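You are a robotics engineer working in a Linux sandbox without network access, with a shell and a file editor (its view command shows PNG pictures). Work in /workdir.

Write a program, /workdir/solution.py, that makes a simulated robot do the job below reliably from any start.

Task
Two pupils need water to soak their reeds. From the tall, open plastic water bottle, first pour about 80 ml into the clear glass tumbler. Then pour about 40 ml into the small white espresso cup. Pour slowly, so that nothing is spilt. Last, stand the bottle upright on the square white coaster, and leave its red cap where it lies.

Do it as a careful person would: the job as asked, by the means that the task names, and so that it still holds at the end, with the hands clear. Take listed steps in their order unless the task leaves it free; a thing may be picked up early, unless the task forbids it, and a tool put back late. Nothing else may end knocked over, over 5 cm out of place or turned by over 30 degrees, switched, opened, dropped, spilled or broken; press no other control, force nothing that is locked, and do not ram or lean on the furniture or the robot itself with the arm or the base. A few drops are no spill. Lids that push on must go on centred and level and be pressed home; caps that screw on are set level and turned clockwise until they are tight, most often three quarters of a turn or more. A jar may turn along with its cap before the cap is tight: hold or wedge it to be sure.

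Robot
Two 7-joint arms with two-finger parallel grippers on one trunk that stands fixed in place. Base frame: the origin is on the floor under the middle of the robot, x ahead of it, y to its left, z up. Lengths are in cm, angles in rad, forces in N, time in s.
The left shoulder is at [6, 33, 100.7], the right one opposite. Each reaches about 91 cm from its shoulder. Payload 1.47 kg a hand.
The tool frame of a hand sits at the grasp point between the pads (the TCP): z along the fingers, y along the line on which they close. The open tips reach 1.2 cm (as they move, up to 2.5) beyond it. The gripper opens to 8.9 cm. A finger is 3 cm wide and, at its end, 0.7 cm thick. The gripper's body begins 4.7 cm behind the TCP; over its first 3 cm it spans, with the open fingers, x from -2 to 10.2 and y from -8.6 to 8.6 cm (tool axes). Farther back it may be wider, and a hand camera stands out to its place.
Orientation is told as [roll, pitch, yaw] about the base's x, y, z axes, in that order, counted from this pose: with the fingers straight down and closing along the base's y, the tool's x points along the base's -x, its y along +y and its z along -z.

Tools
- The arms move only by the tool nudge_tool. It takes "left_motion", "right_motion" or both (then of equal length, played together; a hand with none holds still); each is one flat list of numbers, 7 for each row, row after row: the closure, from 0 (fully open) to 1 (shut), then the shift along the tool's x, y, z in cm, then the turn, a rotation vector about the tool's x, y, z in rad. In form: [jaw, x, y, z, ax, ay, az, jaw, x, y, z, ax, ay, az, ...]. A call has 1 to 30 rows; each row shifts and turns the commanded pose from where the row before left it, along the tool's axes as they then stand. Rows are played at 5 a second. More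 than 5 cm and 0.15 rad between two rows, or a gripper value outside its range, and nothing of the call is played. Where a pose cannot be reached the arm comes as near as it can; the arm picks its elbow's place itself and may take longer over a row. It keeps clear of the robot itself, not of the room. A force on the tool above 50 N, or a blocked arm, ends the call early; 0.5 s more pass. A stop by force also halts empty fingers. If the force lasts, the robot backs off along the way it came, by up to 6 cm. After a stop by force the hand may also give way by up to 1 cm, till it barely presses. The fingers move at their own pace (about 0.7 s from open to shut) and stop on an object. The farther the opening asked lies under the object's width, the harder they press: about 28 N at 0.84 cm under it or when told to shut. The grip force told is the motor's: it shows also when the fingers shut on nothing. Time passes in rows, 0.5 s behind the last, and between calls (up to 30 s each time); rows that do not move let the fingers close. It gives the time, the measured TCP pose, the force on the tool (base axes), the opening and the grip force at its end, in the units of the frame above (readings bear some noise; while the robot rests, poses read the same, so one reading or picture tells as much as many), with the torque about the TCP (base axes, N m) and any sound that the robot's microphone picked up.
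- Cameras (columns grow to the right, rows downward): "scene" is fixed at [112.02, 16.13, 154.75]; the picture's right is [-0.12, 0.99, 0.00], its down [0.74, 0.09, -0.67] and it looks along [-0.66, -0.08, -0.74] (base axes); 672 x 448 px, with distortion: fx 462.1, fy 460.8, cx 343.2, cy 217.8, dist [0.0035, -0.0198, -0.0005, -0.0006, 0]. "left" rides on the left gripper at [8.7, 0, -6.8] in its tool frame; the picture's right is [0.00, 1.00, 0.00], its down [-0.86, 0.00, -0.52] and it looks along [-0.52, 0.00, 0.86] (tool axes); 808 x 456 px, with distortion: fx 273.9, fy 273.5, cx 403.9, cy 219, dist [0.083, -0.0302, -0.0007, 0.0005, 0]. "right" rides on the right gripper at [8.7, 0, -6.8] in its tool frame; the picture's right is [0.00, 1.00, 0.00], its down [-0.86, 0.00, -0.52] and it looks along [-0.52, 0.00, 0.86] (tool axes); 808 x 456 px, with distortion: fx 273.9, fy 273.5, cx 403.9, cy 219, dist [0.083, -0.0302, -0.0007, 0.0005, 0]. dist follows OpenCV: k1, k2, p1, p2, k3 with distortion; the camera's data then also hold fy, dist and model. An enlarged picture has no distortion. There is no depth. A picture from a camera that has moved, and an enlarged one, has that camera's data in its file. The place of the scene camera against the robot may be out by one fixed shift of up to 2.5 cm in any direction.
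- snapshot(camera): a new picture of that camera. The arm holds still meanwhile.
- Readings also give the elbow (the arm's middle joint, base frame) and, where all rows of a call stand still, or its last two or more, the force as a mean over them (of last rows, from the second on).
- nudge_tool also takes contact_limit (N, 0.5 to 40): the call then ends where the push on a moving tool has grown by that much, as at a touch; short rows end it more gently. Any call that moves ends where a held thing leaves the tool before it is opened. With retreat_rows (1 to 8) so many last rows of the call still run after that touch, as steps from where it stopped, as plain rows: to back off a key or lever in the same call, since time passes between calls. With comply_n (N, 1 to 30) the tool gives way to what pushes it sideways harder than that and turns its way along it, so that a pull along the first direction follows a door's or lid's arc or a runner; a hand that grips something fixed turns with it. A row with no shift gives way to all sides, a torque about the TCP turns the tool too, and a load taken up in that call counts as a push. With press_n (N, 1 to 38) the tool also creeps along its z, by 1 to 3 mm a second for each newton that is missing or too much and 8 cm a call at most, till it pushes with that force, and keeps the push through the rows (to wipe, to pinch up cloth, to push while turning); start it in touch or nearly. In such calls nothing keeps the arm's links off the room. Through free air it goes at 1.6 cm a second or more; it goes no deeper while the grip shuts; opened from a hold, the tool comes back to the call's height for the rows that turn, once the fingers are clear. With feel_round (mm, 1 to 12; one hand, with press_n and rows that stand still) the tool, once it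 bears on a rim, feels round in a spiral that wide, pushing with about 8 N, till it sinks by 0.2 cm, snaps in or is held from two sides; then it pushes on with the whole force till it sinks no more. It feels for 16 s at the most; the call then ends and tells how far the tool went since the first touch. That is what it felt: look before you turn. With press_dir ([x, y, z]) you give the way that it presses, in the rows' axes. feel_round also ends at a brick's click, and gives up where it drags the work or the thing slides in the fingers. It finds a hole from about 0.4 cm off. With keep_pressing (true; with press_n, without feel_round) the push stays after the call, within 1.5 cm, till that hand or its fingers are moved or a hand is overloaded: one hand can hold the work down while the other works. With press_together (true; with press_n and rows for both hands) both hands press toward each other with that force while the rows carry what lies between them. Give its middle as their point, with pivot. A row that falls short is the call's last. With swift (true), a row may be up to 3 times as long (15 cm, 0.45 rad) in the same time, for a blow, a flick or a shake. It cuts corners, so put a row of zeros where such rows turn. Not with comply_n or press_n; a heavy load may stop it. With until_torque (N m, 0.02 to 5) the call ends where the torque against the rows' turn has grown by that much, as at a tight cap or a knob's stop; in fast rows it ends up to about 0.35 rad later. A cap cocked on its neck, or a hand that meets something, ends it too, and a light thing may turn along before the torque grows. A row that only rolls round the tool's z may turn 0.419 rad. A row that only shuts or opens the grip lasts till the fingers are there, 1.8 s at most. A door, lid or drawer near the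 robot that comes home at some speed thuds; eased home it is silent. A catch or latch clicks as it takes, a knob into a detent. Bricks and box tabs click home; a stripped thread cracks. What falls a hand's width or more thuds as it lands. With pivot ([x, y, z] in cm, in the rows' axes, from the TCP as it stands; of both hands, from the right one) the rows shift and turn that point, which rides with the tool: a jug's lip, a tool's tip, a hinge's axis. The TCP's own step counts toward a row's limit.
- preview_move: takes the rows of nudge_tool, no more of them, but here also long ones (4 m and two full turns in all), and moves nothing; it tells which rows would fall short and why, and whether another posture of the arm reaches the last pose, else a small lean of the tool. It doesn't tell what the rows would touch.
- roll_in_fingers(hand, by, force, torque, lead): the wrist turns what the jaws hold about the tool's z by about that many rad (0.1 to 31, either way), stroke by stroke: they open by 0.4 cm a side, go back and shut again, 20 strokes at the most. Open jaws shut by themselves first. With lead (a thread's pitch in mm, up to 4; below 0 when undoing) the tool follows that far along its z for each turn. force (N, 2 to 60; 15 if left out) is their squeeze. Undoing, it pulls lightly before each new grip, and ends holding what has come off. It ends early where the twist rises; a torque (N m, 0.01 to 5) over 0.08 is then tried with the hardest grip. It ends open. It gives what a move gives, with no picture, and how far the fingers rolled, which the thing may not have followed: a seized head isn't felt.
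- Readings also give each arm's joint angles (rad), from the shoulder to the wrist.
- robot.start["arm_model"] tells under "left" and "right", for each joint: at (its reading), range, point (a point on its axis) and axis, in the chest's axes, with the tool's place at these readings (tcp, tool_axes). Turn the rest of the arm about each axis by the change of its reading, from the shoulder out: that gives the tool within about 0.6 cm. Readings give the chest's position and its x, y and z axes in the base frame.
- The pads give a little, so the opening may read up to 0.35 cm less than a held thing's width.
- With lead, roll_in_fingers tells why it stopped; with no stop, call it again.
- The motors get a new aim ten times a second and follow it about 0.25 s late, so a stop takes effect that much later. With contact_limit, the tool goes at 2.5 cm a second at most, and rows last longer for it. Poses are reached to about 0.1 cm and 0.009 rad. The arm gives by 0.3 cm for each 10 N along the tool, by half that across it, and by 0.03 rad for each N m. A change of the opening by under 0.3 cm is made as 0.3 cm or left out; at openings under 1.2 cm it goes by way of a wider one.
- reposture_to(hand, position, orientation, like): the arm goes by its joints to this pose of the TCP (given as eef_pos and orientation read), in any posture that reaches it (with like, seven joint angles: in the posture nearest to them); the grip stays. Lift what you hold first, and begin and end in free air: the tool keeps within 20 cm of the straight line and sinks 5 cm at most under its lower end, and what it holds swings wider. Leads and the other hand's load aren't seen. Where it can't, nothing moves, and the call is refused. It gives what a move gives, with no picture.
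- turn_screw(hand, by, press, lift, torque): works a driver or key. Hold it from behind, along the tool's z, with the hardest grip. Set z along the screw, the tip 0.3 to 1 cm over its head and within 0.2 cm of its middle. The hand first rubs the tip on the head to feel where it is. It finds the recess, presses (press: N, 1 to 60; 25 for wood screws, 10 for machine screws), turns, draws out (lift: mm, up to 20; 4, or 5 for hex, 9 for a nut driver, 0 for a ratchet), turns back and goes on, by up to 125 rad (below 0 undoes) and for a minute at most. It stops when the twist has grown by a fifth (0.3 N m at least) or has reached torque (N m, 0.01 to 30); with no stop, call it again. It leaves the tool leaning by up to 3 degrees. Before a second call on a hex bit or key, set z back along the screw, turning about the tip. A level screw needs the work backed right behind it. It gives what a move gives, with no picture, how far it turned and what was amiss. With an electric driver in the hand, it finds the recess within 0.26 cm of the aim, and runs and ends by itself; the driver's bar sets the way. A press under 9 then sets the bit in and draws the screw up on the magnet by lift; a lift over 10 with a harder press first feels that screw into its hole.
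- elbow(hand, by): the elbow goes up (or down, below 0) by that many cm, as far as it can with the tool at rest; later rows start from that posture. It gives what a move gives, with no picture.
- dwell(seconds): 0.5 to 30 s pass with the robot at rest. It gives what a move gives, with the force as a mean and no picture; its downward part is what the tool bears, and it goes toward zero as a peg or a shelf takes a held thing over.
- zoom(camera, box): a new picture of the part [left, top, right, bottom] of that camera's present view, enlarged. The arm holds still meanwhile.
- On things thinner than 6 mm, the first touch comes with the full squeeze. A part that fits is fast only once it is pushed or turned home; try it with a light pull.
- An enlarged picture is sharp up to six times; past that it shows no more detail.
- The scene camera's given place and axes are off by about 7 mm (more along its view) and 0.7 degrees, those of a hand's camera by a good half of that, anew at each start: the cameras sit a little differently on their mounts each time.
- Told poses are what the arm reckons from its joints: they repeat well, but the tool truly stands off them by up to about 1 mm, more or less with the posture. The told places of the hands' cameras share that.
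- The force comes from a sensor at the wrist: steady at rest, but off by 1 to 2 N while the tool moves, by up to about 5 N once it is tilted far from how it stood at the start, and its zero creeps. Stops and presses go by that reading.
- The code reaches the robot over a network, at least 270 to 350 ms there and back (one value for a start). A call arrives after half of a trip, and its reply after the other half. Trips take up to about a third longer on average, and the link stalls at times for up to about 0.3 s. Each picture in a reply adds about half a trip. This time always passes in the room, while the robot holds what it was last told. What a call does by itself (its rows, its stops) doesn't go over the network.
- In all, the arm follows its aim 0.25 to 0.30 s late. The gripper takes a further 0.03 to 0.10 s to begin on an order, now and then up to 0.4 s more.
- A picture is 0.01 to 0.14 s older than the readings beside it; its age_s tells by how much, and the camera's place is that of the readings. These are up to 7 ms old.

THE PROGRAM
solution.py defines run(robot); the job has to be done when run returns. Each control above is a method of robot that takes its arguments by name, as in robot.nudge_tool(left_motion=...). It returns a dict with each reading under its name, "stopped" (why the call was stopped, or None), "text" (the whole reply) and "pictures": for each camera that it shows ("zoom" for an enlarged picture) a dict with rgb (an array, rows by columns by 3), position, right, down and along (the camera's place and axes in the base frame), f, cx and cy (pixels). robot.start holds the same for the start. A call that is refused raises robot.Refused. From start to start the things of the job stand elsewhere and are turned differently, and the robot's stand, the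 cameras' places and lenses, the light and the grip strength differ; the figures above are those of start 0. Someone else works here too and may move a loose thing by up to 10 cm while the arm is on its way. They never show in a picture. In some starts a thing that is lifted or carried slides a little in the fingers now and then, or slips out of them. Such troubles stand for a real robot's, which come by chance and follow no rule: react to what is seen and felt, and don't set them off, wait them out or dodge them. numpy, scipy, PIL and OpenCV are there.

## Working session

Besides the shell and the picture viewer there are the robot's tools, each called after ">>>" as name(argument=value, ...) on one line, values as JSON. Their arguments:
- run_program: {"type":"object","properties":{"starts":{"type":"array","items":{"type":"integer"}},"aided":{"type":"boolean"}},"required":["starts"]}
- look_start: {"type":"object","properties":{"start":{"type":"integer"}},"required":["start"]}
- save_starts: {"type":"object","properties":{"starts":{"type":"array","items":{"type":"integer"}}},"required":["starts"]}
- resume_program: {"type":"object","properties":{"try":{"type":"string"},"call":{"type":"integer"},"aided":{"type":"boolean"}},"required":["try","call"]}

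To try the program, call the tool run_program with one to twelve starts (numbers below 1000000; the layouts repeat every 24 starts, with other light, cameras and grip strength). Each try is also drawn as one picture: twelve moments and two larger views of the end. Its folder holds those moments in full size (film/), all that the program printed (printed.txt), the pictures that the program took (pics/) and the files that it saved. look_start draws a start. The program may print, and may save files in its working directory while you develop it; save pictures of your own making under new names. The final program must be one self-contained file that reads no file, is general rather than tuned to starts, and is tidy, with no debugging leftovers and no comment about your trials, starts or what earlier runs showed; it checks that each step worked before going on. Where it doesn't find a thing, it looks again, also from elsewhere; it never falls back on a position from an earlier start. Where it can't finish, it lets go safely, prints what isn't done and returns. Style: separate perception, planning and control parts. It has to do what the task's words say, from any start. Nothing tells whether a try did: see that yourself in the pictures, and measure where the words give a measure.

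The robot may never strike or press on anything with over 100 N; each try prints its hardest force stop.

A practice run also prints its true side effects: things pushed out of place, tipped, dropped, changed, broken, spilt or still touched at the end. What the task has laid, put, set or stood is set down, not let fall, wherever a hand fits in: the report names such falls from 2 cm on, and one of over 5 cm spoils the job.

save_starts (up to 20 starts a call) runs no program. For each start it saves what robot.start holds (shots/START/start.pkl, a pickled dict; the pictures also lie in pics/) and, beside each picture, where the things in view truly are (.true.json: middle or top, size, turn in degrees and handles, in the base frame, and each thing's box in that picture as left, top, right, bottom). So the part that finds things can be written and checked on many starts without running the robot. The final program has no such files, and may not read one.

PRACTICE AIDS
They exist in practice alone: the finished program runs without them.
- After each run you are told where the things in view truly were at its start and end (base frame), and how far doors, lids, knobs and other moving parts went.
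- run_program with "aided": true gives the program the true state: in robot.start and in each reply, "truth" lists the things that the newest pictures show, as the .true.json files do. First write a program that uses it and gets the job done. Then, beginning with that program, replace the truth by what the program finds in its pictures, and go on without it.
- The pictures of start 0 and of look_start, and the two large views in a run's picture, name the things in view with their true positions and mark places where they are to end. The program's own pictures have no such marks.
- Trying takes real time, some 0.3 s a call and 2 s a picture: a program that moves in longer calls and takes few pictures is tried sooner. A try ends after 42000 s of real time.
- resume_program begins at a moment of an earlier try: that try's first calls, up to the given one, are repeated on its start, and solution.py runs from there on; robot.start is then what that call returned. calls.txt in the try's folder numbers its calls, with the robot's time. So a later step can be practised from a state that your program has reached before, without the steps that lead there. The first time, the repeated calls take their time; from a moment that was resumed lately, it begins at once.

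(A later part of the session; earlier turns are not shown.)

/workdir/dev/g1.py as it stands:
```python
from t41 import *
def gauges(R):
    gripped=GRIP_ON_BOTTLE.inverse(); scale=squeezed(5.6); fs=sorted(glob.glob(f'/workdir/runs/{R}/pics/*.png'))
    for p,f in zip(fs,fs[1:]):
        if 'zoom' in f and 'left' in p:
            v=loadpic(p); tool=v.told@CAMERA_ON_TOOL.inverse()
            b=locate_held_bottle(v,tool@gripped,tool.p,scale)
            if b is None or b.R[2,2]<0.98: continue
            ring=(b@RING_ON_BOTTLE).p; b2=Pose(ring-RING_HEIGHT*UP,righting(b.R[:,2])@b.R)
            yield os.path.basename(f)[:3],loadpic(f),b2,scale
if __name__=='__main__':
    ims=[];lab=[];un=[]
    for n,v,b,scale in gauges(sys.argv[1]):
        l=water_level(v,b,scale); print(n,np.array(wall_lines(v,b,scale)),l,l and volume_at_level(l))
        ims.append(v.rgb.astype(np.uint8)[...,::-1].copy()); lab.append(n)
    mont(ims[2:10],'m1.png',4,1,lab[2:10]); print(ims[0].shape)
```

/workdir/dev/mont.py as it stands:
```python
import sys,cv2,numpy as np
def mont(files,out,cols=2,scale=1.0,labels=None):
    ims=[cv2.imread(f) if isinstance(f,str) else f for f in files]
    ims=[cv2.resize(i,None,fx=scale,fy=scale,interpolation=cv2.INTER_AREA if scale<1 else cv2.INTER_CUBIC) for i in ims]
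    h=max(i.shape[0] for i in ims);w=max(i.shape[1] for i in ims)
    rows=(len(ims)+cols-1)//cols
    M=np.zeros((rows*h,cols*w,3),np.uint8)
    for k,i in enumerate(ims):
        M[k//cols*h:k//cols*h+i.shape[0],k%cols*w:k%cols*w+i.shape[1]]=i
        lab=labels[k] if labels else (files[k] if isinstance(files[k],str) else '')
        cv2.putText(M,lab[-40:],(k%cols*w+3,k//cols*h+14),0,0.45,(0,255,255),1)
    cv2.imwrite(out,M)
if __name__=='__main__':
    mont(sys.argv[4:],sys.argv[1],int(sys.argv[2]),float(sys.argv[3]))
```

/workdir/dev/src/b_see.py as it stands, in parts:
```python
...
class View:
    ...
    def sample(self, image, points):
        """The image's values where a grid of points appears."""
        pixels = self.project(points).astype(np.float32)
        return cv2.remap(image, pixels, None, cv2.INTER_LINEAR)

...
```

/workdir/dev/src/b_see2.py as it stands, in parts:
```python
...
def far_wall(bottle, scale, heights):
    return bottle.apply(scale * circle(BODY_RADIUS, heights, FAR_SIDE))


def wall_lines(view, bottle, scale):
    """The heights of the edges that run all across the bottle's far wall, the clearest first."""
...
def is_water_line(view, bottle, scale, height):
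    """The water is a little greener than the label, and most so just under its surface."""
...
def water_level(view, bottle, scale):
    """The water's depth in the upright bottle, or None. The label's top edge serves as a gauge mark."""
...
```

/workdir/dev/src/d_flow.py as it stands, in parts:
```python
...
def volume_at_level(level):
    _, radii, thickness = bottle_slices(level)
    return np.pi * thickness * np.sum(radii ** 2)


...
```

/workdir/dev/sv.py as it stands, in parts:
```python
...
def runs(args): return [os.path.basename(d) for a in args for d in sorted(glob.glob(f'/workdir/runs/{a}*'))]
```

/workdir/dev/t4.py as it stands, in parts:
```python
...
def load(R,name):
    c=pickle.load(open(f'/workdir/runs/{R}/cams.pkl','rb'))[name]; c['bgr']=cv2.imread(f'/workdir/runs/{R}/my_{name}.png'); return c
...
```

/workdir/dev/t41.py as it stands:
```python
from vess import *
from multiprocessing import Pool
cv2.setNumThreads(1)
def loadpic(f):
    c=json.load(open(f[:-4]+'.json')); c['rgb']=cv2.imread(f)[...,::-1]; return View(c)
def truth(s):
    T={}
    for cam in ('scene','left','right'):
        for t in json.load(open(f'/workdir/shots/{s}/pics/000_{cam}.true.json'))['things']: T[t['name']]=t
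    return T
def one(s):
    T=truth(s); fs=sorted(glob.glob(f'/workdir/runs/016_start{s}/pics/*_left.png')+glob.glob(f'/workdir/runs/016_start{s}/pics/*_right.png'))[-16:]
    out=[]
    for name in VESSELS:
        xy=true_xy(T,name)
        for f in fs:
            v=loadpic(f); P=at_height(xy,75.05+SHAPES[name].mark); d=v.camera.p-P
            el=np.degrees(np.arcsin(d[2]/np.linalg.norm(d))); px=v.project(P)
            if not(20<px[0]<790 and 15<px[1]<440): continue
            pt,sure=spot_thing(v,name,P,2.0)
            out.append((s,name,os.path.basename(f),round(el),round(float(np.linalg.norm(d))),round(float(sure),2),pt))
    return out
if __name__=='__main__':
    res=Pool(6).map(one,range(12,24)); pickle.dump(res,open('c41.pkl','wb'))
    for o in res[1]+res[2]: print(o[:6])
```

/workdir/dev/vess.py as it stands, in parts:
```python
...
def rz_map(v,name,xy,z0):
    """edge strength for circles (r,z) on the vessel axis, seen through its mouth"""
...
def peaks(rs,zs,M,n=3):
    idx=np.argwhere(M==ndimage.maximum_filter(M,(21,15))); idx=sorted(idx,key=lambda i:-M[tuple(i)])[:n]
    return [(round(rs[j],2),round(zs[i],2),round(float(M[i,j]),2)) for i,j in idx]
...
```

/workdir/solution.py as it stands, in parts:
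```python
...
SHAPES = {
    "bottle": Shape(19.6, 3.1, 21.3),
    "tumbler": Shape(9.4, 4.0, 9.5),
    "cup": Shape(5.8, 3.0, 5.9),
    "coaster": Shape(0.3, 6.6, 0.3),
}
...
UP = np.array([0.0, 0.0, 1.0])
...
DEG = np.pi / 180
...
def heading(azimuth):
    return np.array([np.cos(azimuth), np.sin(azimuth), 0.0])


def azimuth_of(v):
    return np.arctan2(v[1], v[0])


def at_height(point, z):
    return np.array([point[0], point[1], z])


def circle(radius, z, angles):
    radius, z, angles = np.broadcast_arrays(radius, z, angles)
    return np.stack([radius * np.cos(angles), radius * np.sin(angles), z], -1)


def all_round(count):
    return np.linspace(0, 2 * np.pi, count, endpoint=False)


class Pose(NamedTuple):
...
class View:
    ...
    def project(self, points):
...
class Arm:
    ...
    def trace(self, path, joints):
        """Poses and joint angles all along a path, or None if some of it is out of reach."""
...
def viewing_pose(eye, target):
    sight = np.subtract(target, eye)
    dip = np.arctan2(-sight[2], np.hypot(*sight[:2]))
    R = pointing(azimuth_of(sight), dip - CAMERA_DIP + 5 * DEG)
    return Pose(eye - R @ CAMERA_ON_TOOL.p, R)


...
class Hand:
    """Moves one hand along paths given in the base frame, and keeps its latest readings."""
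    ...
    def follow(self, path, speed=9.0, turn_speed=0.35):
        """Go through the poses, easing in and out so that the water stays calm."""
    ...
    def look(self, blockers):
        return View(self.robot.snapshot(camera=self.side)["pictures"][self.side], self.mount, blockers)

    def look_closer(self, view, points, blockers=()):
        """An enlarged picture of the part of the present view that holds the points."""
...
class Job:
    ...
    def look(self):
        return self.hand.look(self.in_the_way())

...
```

```bash
cd /workdir/dev; cat g2.py; echo -----; cat sv.py; echo ----; cat verify.py; ls
```

```text
from g1 import *
def go(R):
    out=[];ims=[]
    for n,v,b,scale in gauges(R):
        l=water_level(v,b,scale); out.append(f'{n}:{volume_at_level(l):.0f}' if l else f'{n}:--')
    return R,out,open(f'/workdir/runs/{R}/printed.txt').read()
import re
Rs=[os.path.basename(d) for a in sys.argv[1:] for d in sorted(glob.glob(f'/workdir/runs/{a}*'))]
for R,out,t in Pool(6).map(go,Rs): print(R,' '.join(out),re.findall(r'\((\d+) ml',t))
-----
from t41 import *
def survey_views(R):
    fs=sorted(glob.glob(f'/workdir/runs/{R}/pics/*.png')); stop=[f for f in fs if 'right' in f][1]
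    views=[]
    for f in fs:
        if 'left' in os.path.basename(f) and f<stop:
            v=loadpic(f); v.cover(placed(hand_balls(8.88),v.told@CAMERA_ON_TOOL.inverse())); views.append(v)
    return views
def calib(R):
    p=f'/workdir/dev/cal/{R}.pkl'; os.makedirs('/workdir/dev/cal',exist_ok=True)
    if not os.path.exists(p):
        T=truth(int(R.split('start')[1])%24)
        m,d=settle(survey_views(R),Desk(75.05,{n:true_xy(T,n) for n in SHAPES}))
        pickle.dump((tuple(m),d.z,d.places),open(p,'wb'))
    m,z,pl=pickle.load(open(p,'rb')); return Pose(*m),Desk(z,pl)
def runs(args): return [os.path.basename(d) for a in args for d in sorted(glob.glob(f'/workdir/runs/{a}*'))]
----
def _verify(r,j):
    if j.desk is None or j.held is not None: return
    for name in VESSELS:
        P=j.desk.point(name,3); az=azimuth_of(P-j.arm.shoulder)
        for back,up,sw in ((25,31,0.4),(25,31,0.0),(20,33,0.2)):
            pose=viewing_pose(P-back*heading(az-sw)+up*UP,P)
            if j.arm.trace([pose],j.hand.joints):
                j.hand.follow([Pose(at_height(j.hand.aim.p,105),j.hand.aim.R),Pose(at_height(pose.p,max(pose.p[2],103)),pose.R)],15,0.45); v=j.look()
                j.hand.look_closer(v,j.desk.point(name)+circle(SHAPES[name].radius-1,np.array([[0],[SHAPES[name].top]]),all_round(12))); say('VERIFY',name)
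                j.hand.look_closer(v,j.desk.point(name)+circle(15,0,all_round(12))); say('DROPS',name)
                break
after(Job,'report',_verify)
build.sh
c41.pkl
cal
common.py
count.py
d1.png
drops.py
dry.py
ed.py
fake.py
final_v1.py
final_v2.py
final_v3.py
fitflow.py
g1.py
g2.py
gather.py
gf.py
keep
lib0.py
logwrap.py
lv.py
m1.png
m2.png
mont.py
mounts.pkl
off.py
p1.py
p2.py
p3.py
pours.py
slips.py
src
src_v1
src_v2
sv.py
t1.py
t10.py
t11.py
t12.py
t13.py
t14.py
t15.py
t16.py
t17.py
t18.py
t19.py
t2.py
t20.py
t21.py
t22.py
t23.py
t24.py
t25.py
t3.py
t30.py
t31.py
t32.py
t33.py
t4.py
t40.py
t41.py
t42.py
t43.py
t44.py
t45.py
t46.py
t47.py
t48.py
t49.py
t5.py
t50.py
t51.py
t6.py
t7.py
t8.py
t9.py
tr.sh
truth.py
uw.py
verify.py
vess.py
vv.py
weak.py
```

```bash
cd /workdir; python - <<'E'
import cv2,glob,json,numpy as np,os
rows=[]
for s in (614595,479559):
    fs=sorted(glob.glob(f'runs/023_start{s}/pics/*_left.png'))
    sel=[f for f in fs if 36<=int(os.path.basename(f)[:3])<=56][:4]
    for f in sel: print(f,json.load(open(f[:-4]+'.json'))['position'])
    ims=[cv2.resize(cv2.imread(f),(404,228)) for f in sel]
    for im,f in zip(ims,sel): cv2.putText(im,f'{s} {os.path.basename(f)}',(5,15),0,0.5,(0,255,255),1)
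    while len(ims)<4: ims.append(np.zeros_like(ims[0]))
    rows.append(np.hstack(ims))
cv2.imwrite('dev/keep/slip023.png',np.vstack(rows))
E
```

```text
runs/023_start614595/pics/037_left.png [60.67, 1.1, 96.67]
runs/023_start614595/pics/049_left.png [60.6, 1.1, 96.63]
runs/023_start614595/pics/051_left.png [60.62, 1.11, 98.13]
runs/023_start479559/pics/048_left.png [64.45, 0.17, 96.73]
runs/023_start479559/pics/050_left.png [64.5, 0.13, 98.16]
```

View /workdir/dev/keep/slip023.png

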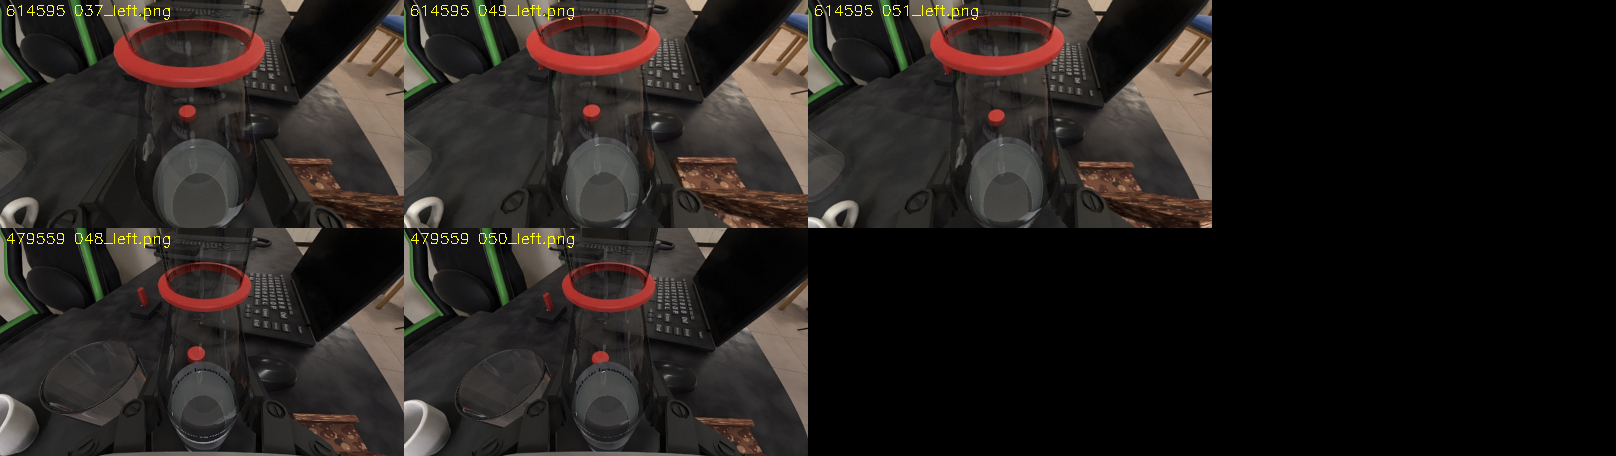

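```bash
cd /workdir/dev; cat t41.py; echo ----; cat vv.py; echo ---; cat t40.py | head -40; echo; timeout 400 python g2.py 023_; for r in 022_start221397 023_start900535 023_start963749 023_start614595 023_start479559 022_start961028; do tail -n1 ../runs/$r/calls.txt; done
```

```text
from vess import *
from multiprocessing import Pool
cv2.setNumThreads(1)
def loadpic(f):
    c=json.load(open(f[:-4]+'.json')); c['rgb']=cv2.imread(f)[...,::-1]; return View(c)
def truth(s):
    T={}
    for cam in ('scene','left','right'):
        for t in json.load(open(f'/workdir/shots/{s}/pics/000_{cam}.true.json'))['things']: T[t['name']]=t
    return T
def one(s):
    T=truth(s); fs=sorted(glob.glob(f'/workdir/runs/016_start{s}/pics/*_left.png')+glob.glob(f'/workdir/runs/016_start{s}/pics/*_right.png'))[-16:]
    out=[]
    for name in VESSELS:
        xy=true_xy(T,name)
        for f in fs:
            v=loadpic(f); P=at_height(xy,75.05+SHAPES[name].mark); d=v.camera.p-P
            el=np.degrees(np.arcsin(d[2]/np.linalg.norm(d))); px=v.project(P)
            if not(20<px[0]<790 and 15<px[1]<440): continue
            pt,sure=spot_thing(v,name,P,2.0)
            out.append((s,name,os.path.basename(f),round(el),round(float(np.linalg.norm(d))),round(float(sure),2),pt))
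    return out
if __name__=='__main__':
    res=Pool(6).map(one,range(12,24)); pickle.dump(res,open('c41.pkl','wb'))
    for o in res[1]+res[2]: print(o[:6])
----
from vess import *
ims=[];lab=[]
for R in sys.argv[1:]:
    calls,L=load(R)
    for l in open(f'/workdir/runs/{R}/trace.txt'):
        if 'VERIFY' in l:
            n=int(l.split()[0][1:]); name=l.split()[-1]
            v,e=lview(R,n,calls); rs,zs,M,P=rz_map(v,name,true_xy(e['true'],name),75.1); pk=peaks(rs,zs,M); print(R,n,name,np.array(pk).tolist())
            im=v.rgb.astype(np.uint8)[...,::-1].copy()
            for (r,z,_),c in zip(pk,((0,0,255),(0,255,0),(255,0,0))):
                for p in v.project(at_height(P,75.1+z)+circle(r,0,all_round(24))): cv2.circle(im,tuple(np.int32(p.round())),2,c,-1)
            c=np.int32(v.project(at_height(P,79))); x=np.clip(c[0]-230,0,max(0,im.shape[1]-460)); ims.append(im[:,x:x+460]); lab.append(f'{R} {n}')
mont(ims,'m1.png',3,0.9,lab)
---
from common import *
R='/workdir/runs/016_start14/pics/'
names=['105_left','114_left','126_left','130_left','132_left','143_left']
mont([cv2.imread(R+n+'.png') for n in names],'m1.png',2,0.85,names)

023_start159755 056:228 060:228 080:155 083:155 102:124 105:125 122:119 125:119 ['75', '38']
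023_start197246 055:280 058:281 080:210 083:210 102:201 105:201 123:169 127:168 143:161 147:159 ['81', '41']
023_start479559 101:256 104:255 167:216 170:216 186:-- 190:176 193:174 255:147 258:141 274:132 277:134 ['79', '42']
023_start506140 055:236 059:237 126:158 129:157 147:122 150:121 166:114 170:114 ['80', '43']
023_start532834 056:215 060:226 081:146 084:144 195:-- 198:140 201:140 262:109 265:109 280:102 283:114 ['83', '43']
023_start604680 055:216 059:216 189:137 192:138 257:-- 260:105 264:107 322:108 325:107 394:-- 397:96 401:96 ['79', '41']
023_start614595 102:273 105:273 124:196 127:194 145:166 149:163 210:158 213:164 ['78', '37']
023_start704786 055:262 059:262 079:186 082:185 101:151 104:151 121:145 124:145 ['78', '41']
023_start832246 055:271 059:271 126:194 129:194 147:167 150:157 153:157 214:155 217:155 ['76', '39']
023_start838843 055:234 059:234 079:150 082:157 086:157 108:126 111:125 131:118 135:119 ['76', '38']
023_start900535 055:230 059:230 078:163 081:157 100:127 103:121 121:122 124:121 127:121 ['76', '40']
023_start963749 055:253 059:254 079:182 082:182 106:139 109:147 113:149 131:128 134:135 137:-- ['80', '37']
207 423.5 s snapshot
118 307.1 s snapshot
127 324.9 s snapshot
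195 436.1 s snapshot
255 525.5 s snapshot
135 342.5 s snapshot
```

```bash
cd /workdir; python - <<'E'
import pickle,numpy as np
st=pickle.load(open('shots/0/start.pkl','rb'))
def plain(x):
    if isinstance(x,dict): return {k:plain(v) for k,v in x.items()}
    if isinstance(x,str): return x
    return np.array(x).tolist()
base={k:plain(st[k]) for k in ('arm_model','chest position','chest axes')}
src=open('dev/final_v3.py').read()
src+=f'''

BASE={base!r}
KNOWN=[]
def run(robot):
    import types
    r=robot.snapshot(camera="scene")
    truth=r["truth"]
    things=truth if isinstance(truth,list) else truth.get("things",truth)
    if isinstance(things,dict): things=sum([v if isinstance(v,list) else v["things"] for v in things.values()],[])
    T={{t["name"]:t for t in things}}
    d=robot.dwell(seconds=0.5)
    class P:
        start={{**BASE,**robot.start,**d}}
        def __getattr__(s,k): return getattr(robot,k)
    hand=Hand(P(),"left"); hand.closure=0.07
    for name,key in (("tumbler","tumbler"),("cup","espresso cup")):
        xy=np.array(T[key].get("middle",T[key].get("top")))[:2]
        Q=at_height(xy,78.0); az=azimuth_of(Q-hand.arm.shoulder)
        for back,up,sw in ((25,31,0.4),(25,31,0.0),(20,33,0.2)):
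            pose=viewing_pose(Q-back*heading(az-sw)+up*UP,Q)
            if hand.arm.trace([pose],hand.joints):
                hand.follow([Pose(at_height(hand.aim.p,106),hand.aim.R),Pose(at_height(pose.p,max(pose.p[2],104)),pose.R)],15,0.45)
                v=hand.look(())
                hand.look_closer(v,at_height(xy,75.05)+circle(SHAPES[name].radius-1,np.array([[0],[SHAPES[name].top]]),all_round(12)))
                print("VERIFY",name,xy)
                break
'''
open('dev/measure_end.py','w').write(src)
E
cp dev/measure_end.py solution.py; grep -n "truth" dev/logwrap.py; sed -n 1,40p dev/vess.py
```

```text
17:        for t in r.get('truth',[]):
21:        e={a:b for a,b in r.items() if a not in('pictures','truth')}
from common import *
def rz_map(v,name,xy,z0):
    """edge strength for circles (r,z) on the vessel axis, seen through its mouth"""
    top=z0+SHAPES[name].top; P=at_height(xy,z0+SHAPES[name].mark); P=confirm_thing(v,name,P) if confirm_thing(v,name,P) is not None else P
    rin={'cup':2.5,'tumbler':3.6}[name]
    rs=np.arange(1.0,rin+0.15,0.01); zs=np.arange(0.3,SHAPES[name].top-1,0.02); A=all_round(120)
    img=np.log(cv2.GaussianBlur(v.rgb,(0,0),0.8)+20); out=[]; eye=v.camera.p
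    for z in zs:
        pts=at_height(P,z0+z)+circle(rs[:,None],0,A)
        s=v.sample(img,pts); g=np.linalg.norm(ndimage.gaussian_filter1d(s,1.5,axis=0,order=1),axis=-1)/0.01
        hit=pts+(eye-pts)*((top-z0-z)/(eye[2]-z0-z))
        vis=(np.linalg.norm(hit[...,:2]-P[:2],axis=-1)<rin)&(v.sample(v.clear,pts)>0.99)
        out.append((g/(g+1.5)*vis).sum(1)/np.maximum(vis.sum(1),50))
    return rs,zs,np.array(out),P
def peaks(rs,zs,M,n=3):
    idx=np.argwhere(M==ndimage.maximum_filter(M,(21,15))); idx=sorted(idx,key=lambda i:-M[tuple(i)])[:n]
    return [(round(rs[j],2),round(zs[i],2),round(float(M[i,j]),2)) for i,j in idx]
if __name__=='__main__':
  ims=[];lab=[]
  for R,n,name in (('008_start4',79,'tumbler'),('008_start4',81,'tumbler'),('008_start4',87,'tumbler'),('008_start4',158,'tumbler'),('008_start4',98,'cup'),('008_start4',104,'cup'),('008_start4',164,'cup'),('007_start4',80,'cup'),('007_start4',74,'tumbler')):
    v,e=lview(R,n); rs,zs,M,P=rz_map(v,name,true_xy(e['true'],name),75.06); pk=peaks(rs,zs,M); print(R,n,name,np.array(pk).tolist())
    im=v.rgb.astype(np.uint8)[...,::-1].copy()
    for (r,z,_),c in zip(pk,((0,0,255),(0,255,0),(255,0,0))):
        for p in v.project(at_height(P,75.06+z)+circle(r,0,all_round(40))): cv2.circle(im,tuple(np.int32(p.round())),1,c,-1)
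    c=np.int32(v.project(at_height(P,79))); x=np.clip(c[0]-230,0,max(0,im.shape[1]-460)); ims.append(im[:,x:x+460]); lab.append(f'{R} {n}')
  mont(ims,'m1.png',3,1.2,lab)
```

>>> resume_program(try="023_start900535", call=118, aided=true)

```text
start 900535: the program crashed; ended at 310 s after 2 calls; force stops 0; side effects: none; picture: runs/024_start900535/film.png
truly, at the start (base frame, cm): water bottle middle [79.8, -1.5, 85.6], turned -27.0 degrees; tumbler middle [85.0, 9.3, 79.9], turned -34.0 degrees; espresso cup middle [87.7, 26.1, 78.1], turned -92.0 degrees; coaster middle [57.3, -2.8, 75.1], turned 57.0 degrees; cork phone stand middle [64.3, -12.7, 81.6], turned 60.0 degrees
truly, at the end (base frame, cm): water bottle middle [57.4, -3.0, 85.9], turned -37.0 degrees; tumbler middle [85.0, 9.3, 79.9], turned -34.0 degrees; espresso cup middle [87.7, 26.1, 78.1], turned -92.0 degrees; coaster middle [57.3, -2.8, 75.1], turned 57.0 degrees; cork phone stand middle [64.3, -12.7, 81.6], turned 60.0 degrees; glasses case middle [66.1, 7.4, 76.8], turned 53.0 degrees; computer mouse middle [77.1, -14.1, 76.8], turned 145.0 degrees
truly, parts that move: black laptop end key slides from 0 (shut) to 2 (open) mm: -0 at the start, -0 to -0 on the way, -0 at the end; black laptop send key slides from 0 (shut) to 2 (open) mm: -0 at the start, -0 to -0 on the way, -0 at the end; black laptop backup key slides from 0 (shut) to 2 (open) mm: -0 at the start, -0 to -0 on the way, -0 at the end; black laptop print key slides from 0 (shut) to 2 (open) mm: -0 at the start, -0 to -0 on the way, -0 at the end; black laptop right key slides from 0 (shut) to 2 (open) mm: -0 at the start, -0 to -0 on the way, -0 at the end; black laptop power button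 slides from 0 (shut) to 2 (open) mm: -0 at the start, -0 to -0 on the way, -0 at the end; black laptop down key slides from 0 (shut) to 2 (open) mm: -0 at the start, -0 to -0 on the way, -0 at the end; gaming chair left armrest slides from 0 (shut) to 70 (open) mm: -0 at the start, -0 to -0 on the way, -0 at the end
Traceback (most recent call last):
  File "solution.py", line 1509, in run
    xy=np.array(T[key].get("middle",T[key].get("top")))[:2]
       ~~~~~~~~~~~~~~~~~~~~~~~~~~~~~~~~~~~~~~~~~~~~~~~~^^^^
IndexError: too many indices for array: array is 0-dimensional, but 1 were indexed
```

```bash
cd /workdir; cp dev/final_v3.py solution.py; cmp solution.py dev/final_v3.py && echo restored; ls -d runs/024*; ls runs/024*/pics | tail
```

```text
restored
runs/024_start900535
146_left.json
146_left.png
147_scene.json
147_scene.png
```

```bash
cd /workdir; cmp solution.py dev/final_v3.py && echo same; grep -n -A3 "def true_xy" dev/*.py | head; python -c "
import json;print(json.load(open('shots/0/pics/000_scene.true.json'))['things'][:3])"; ls runs/023_start900535/pics | wc -l
```

```text
same
dev/common.py:8:def true_xy(T,name):
dev/common.py-9-    t=T[{'bottle':'water bottle','cup':'espresso cup'}.get(name,name)]
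dev/common.py-10-    p=np.array(t['centre'][:2])
dev/common.py-11-    return p-1.2*heading(t['yaw']*DEG)[:2] if name=='cup' else p
[{'name': 'water bottle', 'centre': [64.2, 3.0, 85.6], 'size': [6.2, 6.2, 21.3], 'yaw': 117.0, 'tilt': 0, 'foot_top_z': [75.0, 96.3], 'box': [293, 236, 330, 319]}, {'name': 'tumbler', 'centre': [85.3, 23.5, 79.9], 'size': [8.0, 7.8, 9.2], 'yaw': 139.0, 'tilt': 0, 'foot_top_z': [75.3, 84.5], 'box': [394, 383, 449, 451]}, {'name': 'espresso cup', 'centre': [68.3, 16.8, 78.1], 'size': [8.4, 6.0, 5.6], 'yaw': 133.0, 'tilt': 0, 'foot_top_z': [75.3, 80.9], 'handles': [[65.7, 19.6, 79.0]], 'box': [362, 304, 402, 343]}]
104
```

```bash
cd /workdir; python - <<'E'
s=open('dev/measure_end.py').read()
s=s.replace('xy=np.array(T[key].get("middle",T[key].get("top")))[:2]','xy=np.array(T[key]["centre"])[:2]-(1.2 if name=="cup" else 0)*heading(T[key]["yaw"]*DEG)[:2]')
s=s.replace('print("VERIFY",name,xy)','print("VERIFY",name,*xy)')
open('dev/measure_end.py','w').write(s)
E
cat > dev/vv2.py <<'E'
from sv import *
ims=[];lab=[]
for R in runs(sys.argv[1:]):
    lines=[l.split() for l in open(f'/workdir/runs/{R}/printed.txt') if l.startswith('VERIFY')]
    if not lines: continue
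    zs_=sorted(glob.glob(f'/workdir/runs/{R}/pics/*zoom*.png'))[-len(lines):]
    for l,f in zip(lines,zs_):
        name=l[1]; v=loadpic(f); rs,zs,M,P=rz_map(v,name,np.array(l[2:4],float),75.1); pk=peaks(rs,zs,M); print(R,name,os.path.basename(f),np.array(pk).tolist())
        im=v.rgb.astype(np.uint8)[...,::-1].copy()
        for (r,z,_),c in zip(pk,((0,0,255),(0,255,0),(255,0,0))):
            for p in v.project(at_height(P,75.1+z)+circle(r,0,all_round(24))): cv2.circle(im,tuple(np.int32(p.round())),2,c,-1)
        ims.append(cv2.resize(im,(340,int(340*im.shape[0]/im.shape[1])))); lab.append(f'{R[9:]} {name}')
mont(ims,'m1.png',4,1,lab)
E
cp dev/measure_end.py solution.py
```

```text
(no output)
```

>>> resume_program(try="023_start900535", call=118, aided=true)

```text
start 900535: the program ran to its end; ended at 318 s after 8 calls; force stops 0; side effects: none; picture: runs/025_start900535/film.png
truly, at the start (base frame, cm): water bottle middle [79.8, -1.5, 85.6], turned -27.0 degrees; tumbler middle [85.0, 9.3, 79.9], turned -34.0 degrees; espresso cup middle [87.7, 26.1, 78.1], turned -92.0 degrees; coaster middle [57.3, -2.8, 75.1], turned 57.0 degrees; cork phone stand middle [64.3, -12.7, 81.6], turned 60.0 degrees
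truly, at the end (base frame, cm): water bottle middle [57.4, -3.0, 85.9], turned -37.0 degrees; tumbler middle [85.0, 9.3, 79.9], turned -34.0 degrees; espresso cup middle [87.7, 26.1, 78.1], turned -92.0 degrees; coaster middle [57.3, -2.8, 75.1], turned 57.0 degrees; glasses case middle [66.1, 7.4, 76.8], turned 53.0 degrees; mouse mat middle [87.7, 15.6, 75.1], turned 45.0 degrees
VERIFY tumbler 85.0 9.3
VERIFY cup 87.741879396043 27.299268992422917
```

>>> resume_program(try="023_start963749", call=127, aided=true)

```text
start 963749: the program ran to its end; ended at 336 s after 8 calls; force stops 0; side effects: none; picture: runs/026_start963749/film.png
truly, at the start (base frame, cm): water bottle middle [66.0, -3.3, 85.6], turned -21.0 degrees; tumbler middle [72.7, 17.4, 79.9], turned 77.0 degrees; espresso cup middle [90.2, 19.4, 78.1], turned -153.0 degrees; coaster middle [50.2, -2.8, 75.1], turned 57.0 degrees; glasses case middle [59.0, 7.4, 76.8], turned 53.0 degrees; cork phone stand middle [57.3, -12.7, 81.6], turned 60.0 degrees
truly, at the end (base frame, cm): water bottle middle [50.1, -3.0, 85.9], turned -13.0 degrees; tumbler middle [72.7, 17.4, 79.9], turned 77.0 degrees; espresso cup middle [90.2, 19.4, 78.1], turned -153.0 degrees; coaster middle [50.2, -2.8, 75.1], turned 57.0 degrees; mouse mat middle [80.6, 15.5, 75.1], turned 45.0 degrees; glasses case middle [59.0, 7.4, 76.8], turned 53.0 degrees
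truly, parts that move: black laptop print key slides from 0 (shut) to 2 (open) mm: -0 at the start, -0 to -0 on the way, -0 at the end; black laptop backup key slides from 0 (shut) to 2 (open) mm: -0 at the start, -0 to -0 on the way, -0 at the end; black laptop power button slides from 0 (shut) to 2 (open) mm: -0 at the start, -0 to -0 on the way, -0 at the end; black laptop send key slides from 0 (shut) to 2 (open) mm: -0 at the start, -0 to -0 on the way, -0 at the end; black laptop end key slides from 0 (shut) to 2 (open) mm: -0 at the start, -0 to -0 on the way, -0 at the end; black laptop right key slides from 0 (shut) to 2 (open) mm: -0 at the start, -0 to -0 on the way, -0 at the end; black laptop delete key slides from 0 (shut) to 2 (open) mm: -0 at the start, -0 to -0 on the way, -0 at the end; gaming chair left armrest slides from 0 (shut) to 70 (open) mm: -0 at the start, -0 to -0 on the way, -0 at the end
VERIFY tumbler 72.7 17.4
VERIFY cup 91.26920782902604 19.944788599687456
```

>>> resume_program(try="023_start614595", call=195, aided=true)

```text
start 614595: the program ran to its end; ended at 447 s after 8 calls; force stops 0; side effects: none; picture: runs/027_start614595/film.png
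truly, at the start (base frame, cm): water bottle middle [64.4, -1.1, 85.6], turned 7.0 degrees; tumbler middle [81.5, 20.3, 79.9], turned -57.0 degrees; espresso cup middle [70.2, 16.5, 78.1], turned -45.0 degrees; coaster middle [50.2, -2.8, 75.1], turned 57.0 degrees; cork phone stand middle [57.3, -12.7, 81.6], turned 60.0 degrees; glasses case middle [59.0, 7.4, 76.8], turned 53.0 degrees
truly, at the end (base frame, cm): water bottle middle [50.2, -3.0, 85.9], turned 36.0 degrees; tumbler middle [81.5, 20.3, 79.9], turned -57.0 degrees; espresso cup middle [70.2, 16.5, 78.1], turned -45.0 degrees; coaster middle [50.2, -2.8, 75.1], turned 57.0 degrees; glasses case middle [59.0, 7.4, 76.8], turned 53.0 degrees; mouse mat middle [80.6, 15.5, 75.1], turned 45.0 degrees
truly, parts that move: black laptop print key slides from 0 (shut) to 2 (open) mm: -0 at the start, -0 to -0 on the way, -0 at the end; black laptop backup key slides from 0 (shut) to 2 (open) mm: -0 at the start, -0 to -0 on the way, -0 at the end; black laptop power button slides from 0 (shut) to 2 (open) mm: -0 at the start, -0 to -0 on the way, -0 at the end; black laptop send key slides from 0 (shut) to 2 (open) mm: -0 at the start, -0 to -0 on the way, -0 at the end; black laptop end key slides from 0 (shut) to 2 (open) mm: -0 at the start, -0 to -0 on the way, -0 at the end; black laptop right key slides from 0 (shut) to 2 (open) mm: -0 at the start, -0 to -0 on the way, -0 at the end; black laptop delete key slides from 0 (shut) to 2 (open) mm: -0 at the start, -0 to -0 on the way, -0 at the end; gaming chair left armrest slides from 0 (shut) to 70 (open) mm: -0 at the start, -0 to -0 on the way, -0 at the end
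VERIFY tumbler 81.5 20.3
VERIFY cup 69.35147186257615 17.348528137423855
```

>>> resume_program(try="022_start221397", call=207, aided=true)

```text
start 221397: the program ran to its end; ended at 434 s after 8 calls; force stops 0; side effects: none; picture: runs/028_start221397/film.png
truly, at the start (base frame, cm): water bottle middle [66.3, 0.8, 85.6], turned 84.0 degrees; tumbler middle [90.2, 16.1, 79.9], turned -70.0 degrees; espresso cup middle [76.3, 21.0, 78.1], turned -143.0 degrees; coaster middle [50.2, -2.8, 75.1], turned 57.0 degrees; cork phone stand middle [57.3, -12.7, 81.6], turned 60.0 degrees
truly, at the end (base frame, cm): water bottle middle [49.9, -2.7, 85.9], turned 66.0 degrees; tumbler middle [90.2, 16.1, 79.9], turned -70.0 degrees; espresso cup middle [76.3, 21.0, 78.1], turned -143.0 degrees; coaster middle [50.2, -2.8, 75.1], turned 57.0 degrees; glasses case middle [59.0, 7.4, 76.8], turned 53.0 degrees; mouse mat middle [80.6, 15.5, 75.1], turned 45.0 degrees
truly, parts that move: black laptop print key slides from 0 (shut) to 2 (open) mm: -0 at the start, -0 to -0 on the way, -0 at the end; black laptop backup key slides from 0 (shut) to 2 (open) mm: -0 at the start, -0 to -0 on the way, -0 at the end; black laptop power button slides from 0 (shut) to 2 (open) mm: -0 at the start, -0 to -0 on the way, -0 at the end; black laptop send key slides from 0 (shut) to 2 (open) mm: -0 at the start, -0 to -0 on the way, -0 at the end; black laptop end key slides from 0 (shut) to 2 (open) mm: -0 at the start, -0 to -0 on the way, -0 at the end; black laptop right key slides from 0 (shut) to 2 (open) mm: -0 at the start, -0 to -0 on the way, -0 at the end; black laptop delete key slides from 0 (shut) to 2 (open) mm: -0 at the start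, -0 to -0 on the way, -0 at the end; gaming chair left armrest slides from 0 (shut) to 70 (open) mm: -0 at the start, -0 to -0 on the way, -0 at the end
VERIFY tumbler 90.2 16.1
VERIFY cup 77.25836261205674 21.72217802778246
```

```bash
cd /workdir; cp dev/final_v3.py solution.py; cmp solution.py dev/final_v3.py && echo restored; cd dev; timeout 400 python vv2.py 025 026 027 028 | tee keep/far.txt; cp m1.png keep/far.png; echo reference; timeout 150 python vv.py $(cd ../runs; ls -d 021_*); for d in ../runs/021_*; do echo $d $(grep -o '([0-9]* ml' $d/printed.txt | tr '\n' ' '); done
```

```text
restored
025_start900535 tumbler 152_zoom.png [[3.35, 3.66, 0.52], [3.19, 3.92, 0.5], [2.87, 4.34, 0.45]]
025_start900535 cup 155_zoom.png [[2.6, 3.44, 0.52], [2.45, 3.64, 0.51], [1.15, 2.44, 0.3]]
026_start963749 tumbler 161_zoom.png [[3.03, 4.14, 0.54], [3.22, 3.88, 0.54], [2.87, 4.36, 0.52]]
026_start963749 cup 164_zoom.png [[2.44, 3.92, 0.71], [1.34, 2.26, 0.27], [1.04, 2.86, 0.26]]
027_start614595 tumbler 237_zoom.png [[3.5, 3.56, 0.55], [3.36, 3.78, 0.55], [2.27, 5.2, 0.38]]
027_start614595 cup 240_zoom.png [[2.53, 3.2, 0.58], [2.59, 3.82, 0.37], [2.35, 4.14, 0.35]]
028_start221397 tumbler 247_zoom.png [[3.11, 4.22, 0.5], [2.84, 4.58, 0.49], [3.0, 4.36, 0.49]]
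028_start221397 cup 250_zoom.png [[2.51, 3.66, 0.66], [2.35, 4.7, 0.4], [1.39, 2.02, 0.35]]
reference
021_start38 295 tumbler [[3.38, 3.66, 0.51], [3.23, 3.88, 0.5], [2.72, 4.54, 0.42]]
021_start38 299 cup [[2.57, 3.32, 0.53], [2.46, 3.46, 0.52], [2.35, 4.14, 0.42]]
021_start381343 119 tumbler [[3.41, 3.6, 0.6], [2.69, 4.56, 0.45], [2.33, 5.02, 0.43]]
021_start381343 123 cup [[2.41, 3.52, 0.49], [2.61, 3.3, 0.47], [2.44, 3.98, 0.43]]
021_start39 243 tumbler [[3.23, 3.86, 0.49], [3.41, 3.6, 0.49], [2.62, 4.64, 0.43]]
021_start39 247 cup [[2.48, 3.4, 0.59], [2.3, 4.24, 0.44], [2.46, 4.02, 0.43]]
021_start44 119 tumbler [[3.4, 3.68, 0.59], [3.0, 4.22, 0.53], [2.74, 4.54, 0.48]]
021_start44 123 cup [[2.53, 3.44, 0.65], [2.32, 4.34, 0.41], [2.31, 4.68, 0.38]]
021_start45131 119 tumbler [[3.26, 3.88, 0.56], [3.4, 3.68, 0.55], [2.15, 5.32, 0.41]]
021_start45131 123 cup [[2.48, 3.36, 0.61], [2.58, 3.9, 0.39], [2.29, 4.64, 0.39]]
021_start47 263 tumbler [[3.41, 3.82, 0.54], [2.62, 4.84, 0.42], [2.24, 5.32, 0.42]]
021_start47 267 cup [[2.49, 3.44, 0.59], [2.33, 4.56, 0.39], [2.6, 3.8, 0.39]]
021_start54 508 tumbler [[3.26, 4.02, 0.55], [3.43, 3.76, 0.55], [2.65, 4.8, 0.43]]
021_start54 512 cup [[2.51, 3.46, 0.63], [2.33, 4.24, 0.4], [2.56, 3.98, 0.38]]
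021_start881568 119 tumbler [[3.35, 3.74, 0.54], [2.78, 4.48, 0.42], [2.21, 5.2, 0.42]]
021_start881568 123 cup [[2.47, 3.44, 0.62], [2.32, 4.18, 0.31], [2.31, 4.64, 0.31]]
../runs/021_start38 (78 ml (40 ml
../runs/021_start381343 (75 ml (42 ml
../runs/021_start39 (74 ml (42 ml
../runs/021_start44 (77 ml (40 ml
../runs/021_start45131 (77 ml (39 ml
../runs/021_start47 (81 ml (41 ml
../runs/021_start54 (83 ml (45 ml
../runs/021_start881568 (76 ml (39 ml
```

View /workdir/dev/keep/far.png

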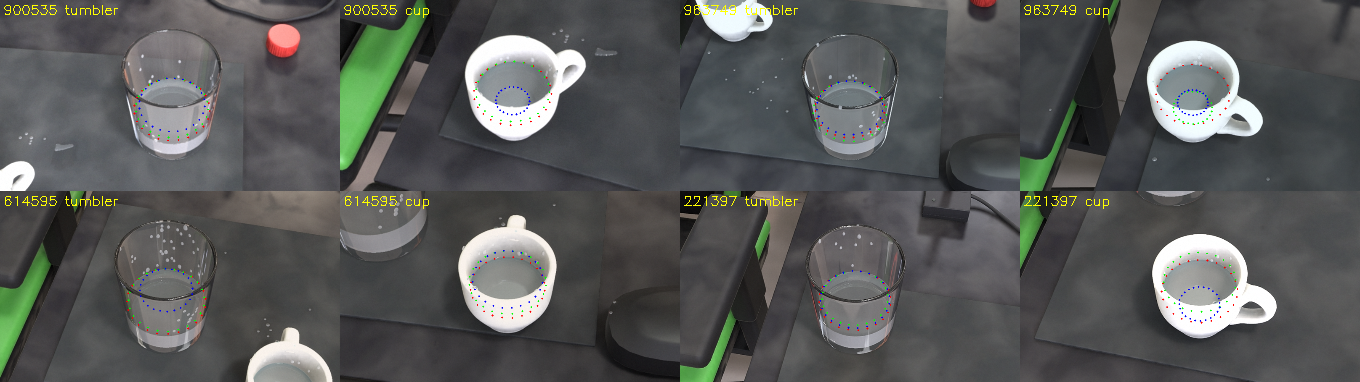

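```bash
cd /workdir/dev; cat g1.py; cat common.py; ls ../runs/023_start963749/pics/*zoom*.png; mkdir -p keep/pics; for d in ../runs/023_*; do n=$(basename $d); mkdir -p keep/pics/$n; cp -al $d/pics/. keep/pics/$n/; done; du -sh keep; df -h /workdir | tail -1; nproc
```

```text
from t41 import *
def gauges(R):
    gripped=GRIP_ON_BOTTLE.inverse(); scale=squeezed(5.6); fs=sorted(glob.glob(f'/workdir/runs/{R}/pics/*.png'))
    for p,f in zip(fs,fs[1:]):
        if 'zoom' in f and 'left' in p:
            v=loadpic(p); tool=v.told@CAMERA_ON_TOOL.inverse()
            b=locate_held_bottle(v,tool@gripped,tool.p,scale)
            if b is None or b.R[2,2]<0.98: continue
            ring=(b@RING_ON_BOTTLE).p; b2=Pose(ring-RING_HEIGHT*UP,righting(b.R[:,2])@b.R)
            yield os.path.basename(f)[:3],loadpic(f),b2,scale
if __name__=='__main__':
    ims=[];lab=[];un=[]
    for n,v,b,scale in gauges(sys.argv[1]):
        l=water_level(v,b,scale); print(n,np.array(wall_lines(v,b,scale)),l,l and volume_at_level(l))
        ims.append(v.rgb.astype(np.uint8)[...,::-1].copy()); lab.append(n)
    mont(ims[2:10],'m1.png',4,1,lab[2:10]); print(ims[0].shape)
import pickle,time,glob,sys,os,json
exec(''.join(open(f).read() for f in sorted(glob.glob('/workdir/dev/src/*.py'))))
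from mont import mont
np.set_printoptions(precision=2,suppress=True,linewidth=170)
def cams(R): return pickle.load(open(f'/workdir/runs/{R}/cams.pkl','rb'))
def pic(R,n):
    c=dict(cams(R)[n]); c['rgb']=cv2.imread(f'/workdir/runs/{R}/my_{n}.png')[...,::-1]; return c
def true_xy(T,name):
    t=T[{'bottle':'water bottle','cup':'espresso cup'}.get(name,name)]
    p=np.array(t['centre'][:2])
    return p-1.2*heading(t['yaw']*DEG)[:2] if name=='cup' else p
def load(R):
    L=pickle.load(open(f'/workdir/runs/{R}/log.pkl','rb')); return [l for l in L if l[0] not in ('plan','gauge')],L
def lview(R,n,calls=None,cam=None,block=True):
    e=(calls or load(R)[0])[n][2]; cam=cam or next(iter(e['cams'])); c=dict(e['cams'][cam]); c['rgb']=cv2.imread(f'/workdir/runs/{R}/my_{n:03d}_{cam}.png')[...,::-1]
    b=hand_balls(e['opening']) if e['held'] is None else loaded_hand_balls(Pose(*e['held']))
    return View(c,Pose(*e['rmount' if cam=='right' else 'mount']),placed(b,Pose(*e['tool'])) if block else ()),e

def righting(axis):
    """The shortest turn that sets an axis upright."""
    return turn(np.cross(axis, UP) / np.sinc(np.arccos(min(axis[2], 1.0)) / np.pi))


../runs/023_start963749/pics/055_zoom.png
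../runs/023_start963749/pics/059_zoom.png
../runs/023_start963749/pics/079_zoom.png
../runs/023_start963749/pics/082_zoom.png
../runs/023_start963749/pics/106_zoom.png
../runs/023_start963749/pics/109_zoom.png
../runs/023_start963749/pics/113_zoom.png
../runs/023_start963749/pics/131_zoom.png
../runs/023_start963749/pics/134_zoom.png
../runs/023_start963749/pics/137_zoom.png
410M	keep
/dev/vda        252G  4.2G   78G   6% /
2
```

```bash
cd /workdir/dev; python - <<'E'
from common import *
fs=sorted(glob.glob('../runs/023_start963749/pics/*zoom*.png'))
mont([cv2.imread(f) for f in fs],'m1.png',4,0.55,[os.path.basename(f) for f in fs])
print(cv2.imread(fs[0]).shape)
E
```

```text
(455, 808, 3)
```

View /workdir/dev/m1.png

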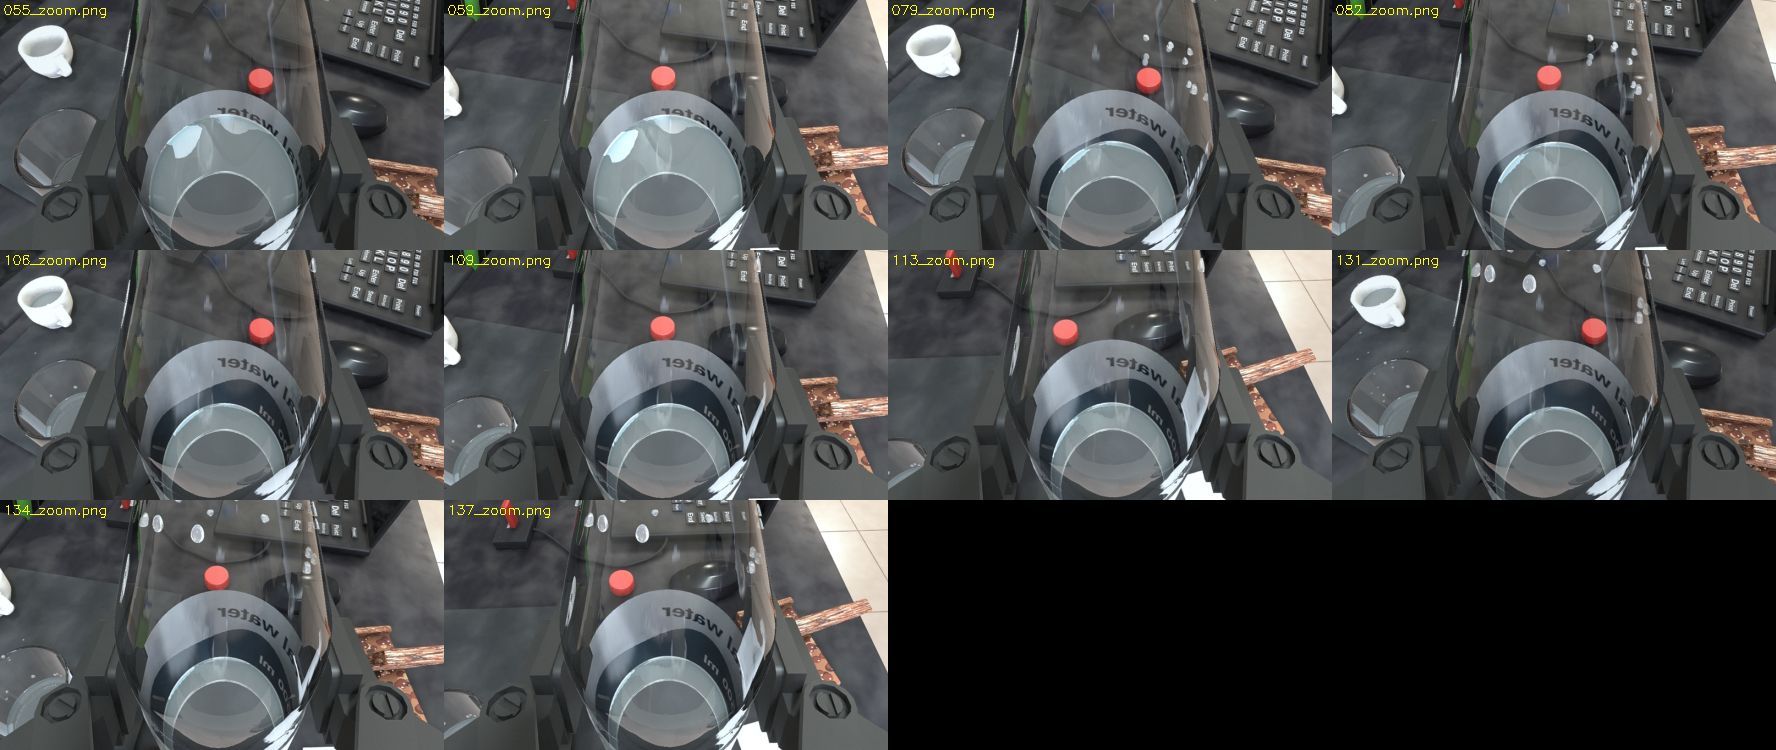

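```bash
cd /workdir/dev; cat > g3.py <<'E'
from g1 import *
def unwrap(v,b,scale,lo=2.0,hi=11.5,step=0.015):
    H=np.arange(hi,lo,-step)[:,None]
    return H[:,0],v.sample(v.rgb,far_wall(b,scale,H))
if __name__=='__main__':
    ims=[]
    for R in runs(sys.argv[1:]):
      for n,v,b,scale in gauges(R):
        lines=wall_lines(v,b,scale); l=water_level(v,b,scale); print(R,n,np.array(lines),[bool(is_water_line(v,b,scale,h)) for h in lines],l and round(l,2),l and round(volume_at_level(l),1))
        H,w=unwrap(v,b,scale); im=np.ascontiguousarray(np.clip(w*1.4,0,255).astype(np.uint8)[...,::-1]); im=cv2.copyMakeBorder(im,0,0,0,20,0)
        for h in lines:
            y=int(np.argmin(abs(H-h))); cv2.line(im,(135,y),(160,y),(0,0,255) if is_water_line(v,b,scale,h) else (0,255,255),1)
        cv2.putText(im,n,(3,14),0,0.5,(0,255,255),1); ims.append(im)
    cv2.imwrite('m1.png',np.hstack(ims))
E
python g3.py 023_start963749
```

```text
Traceback (most recent call last):
  File "/workdir/dev/g3.py", line 7, in <module>
    for R in runs(sys.argv[1:]):
             ^^^^
NameError: name 'runs' is not defined. Did you mean: 'run'?
```

View /workdir/dev/m1.png

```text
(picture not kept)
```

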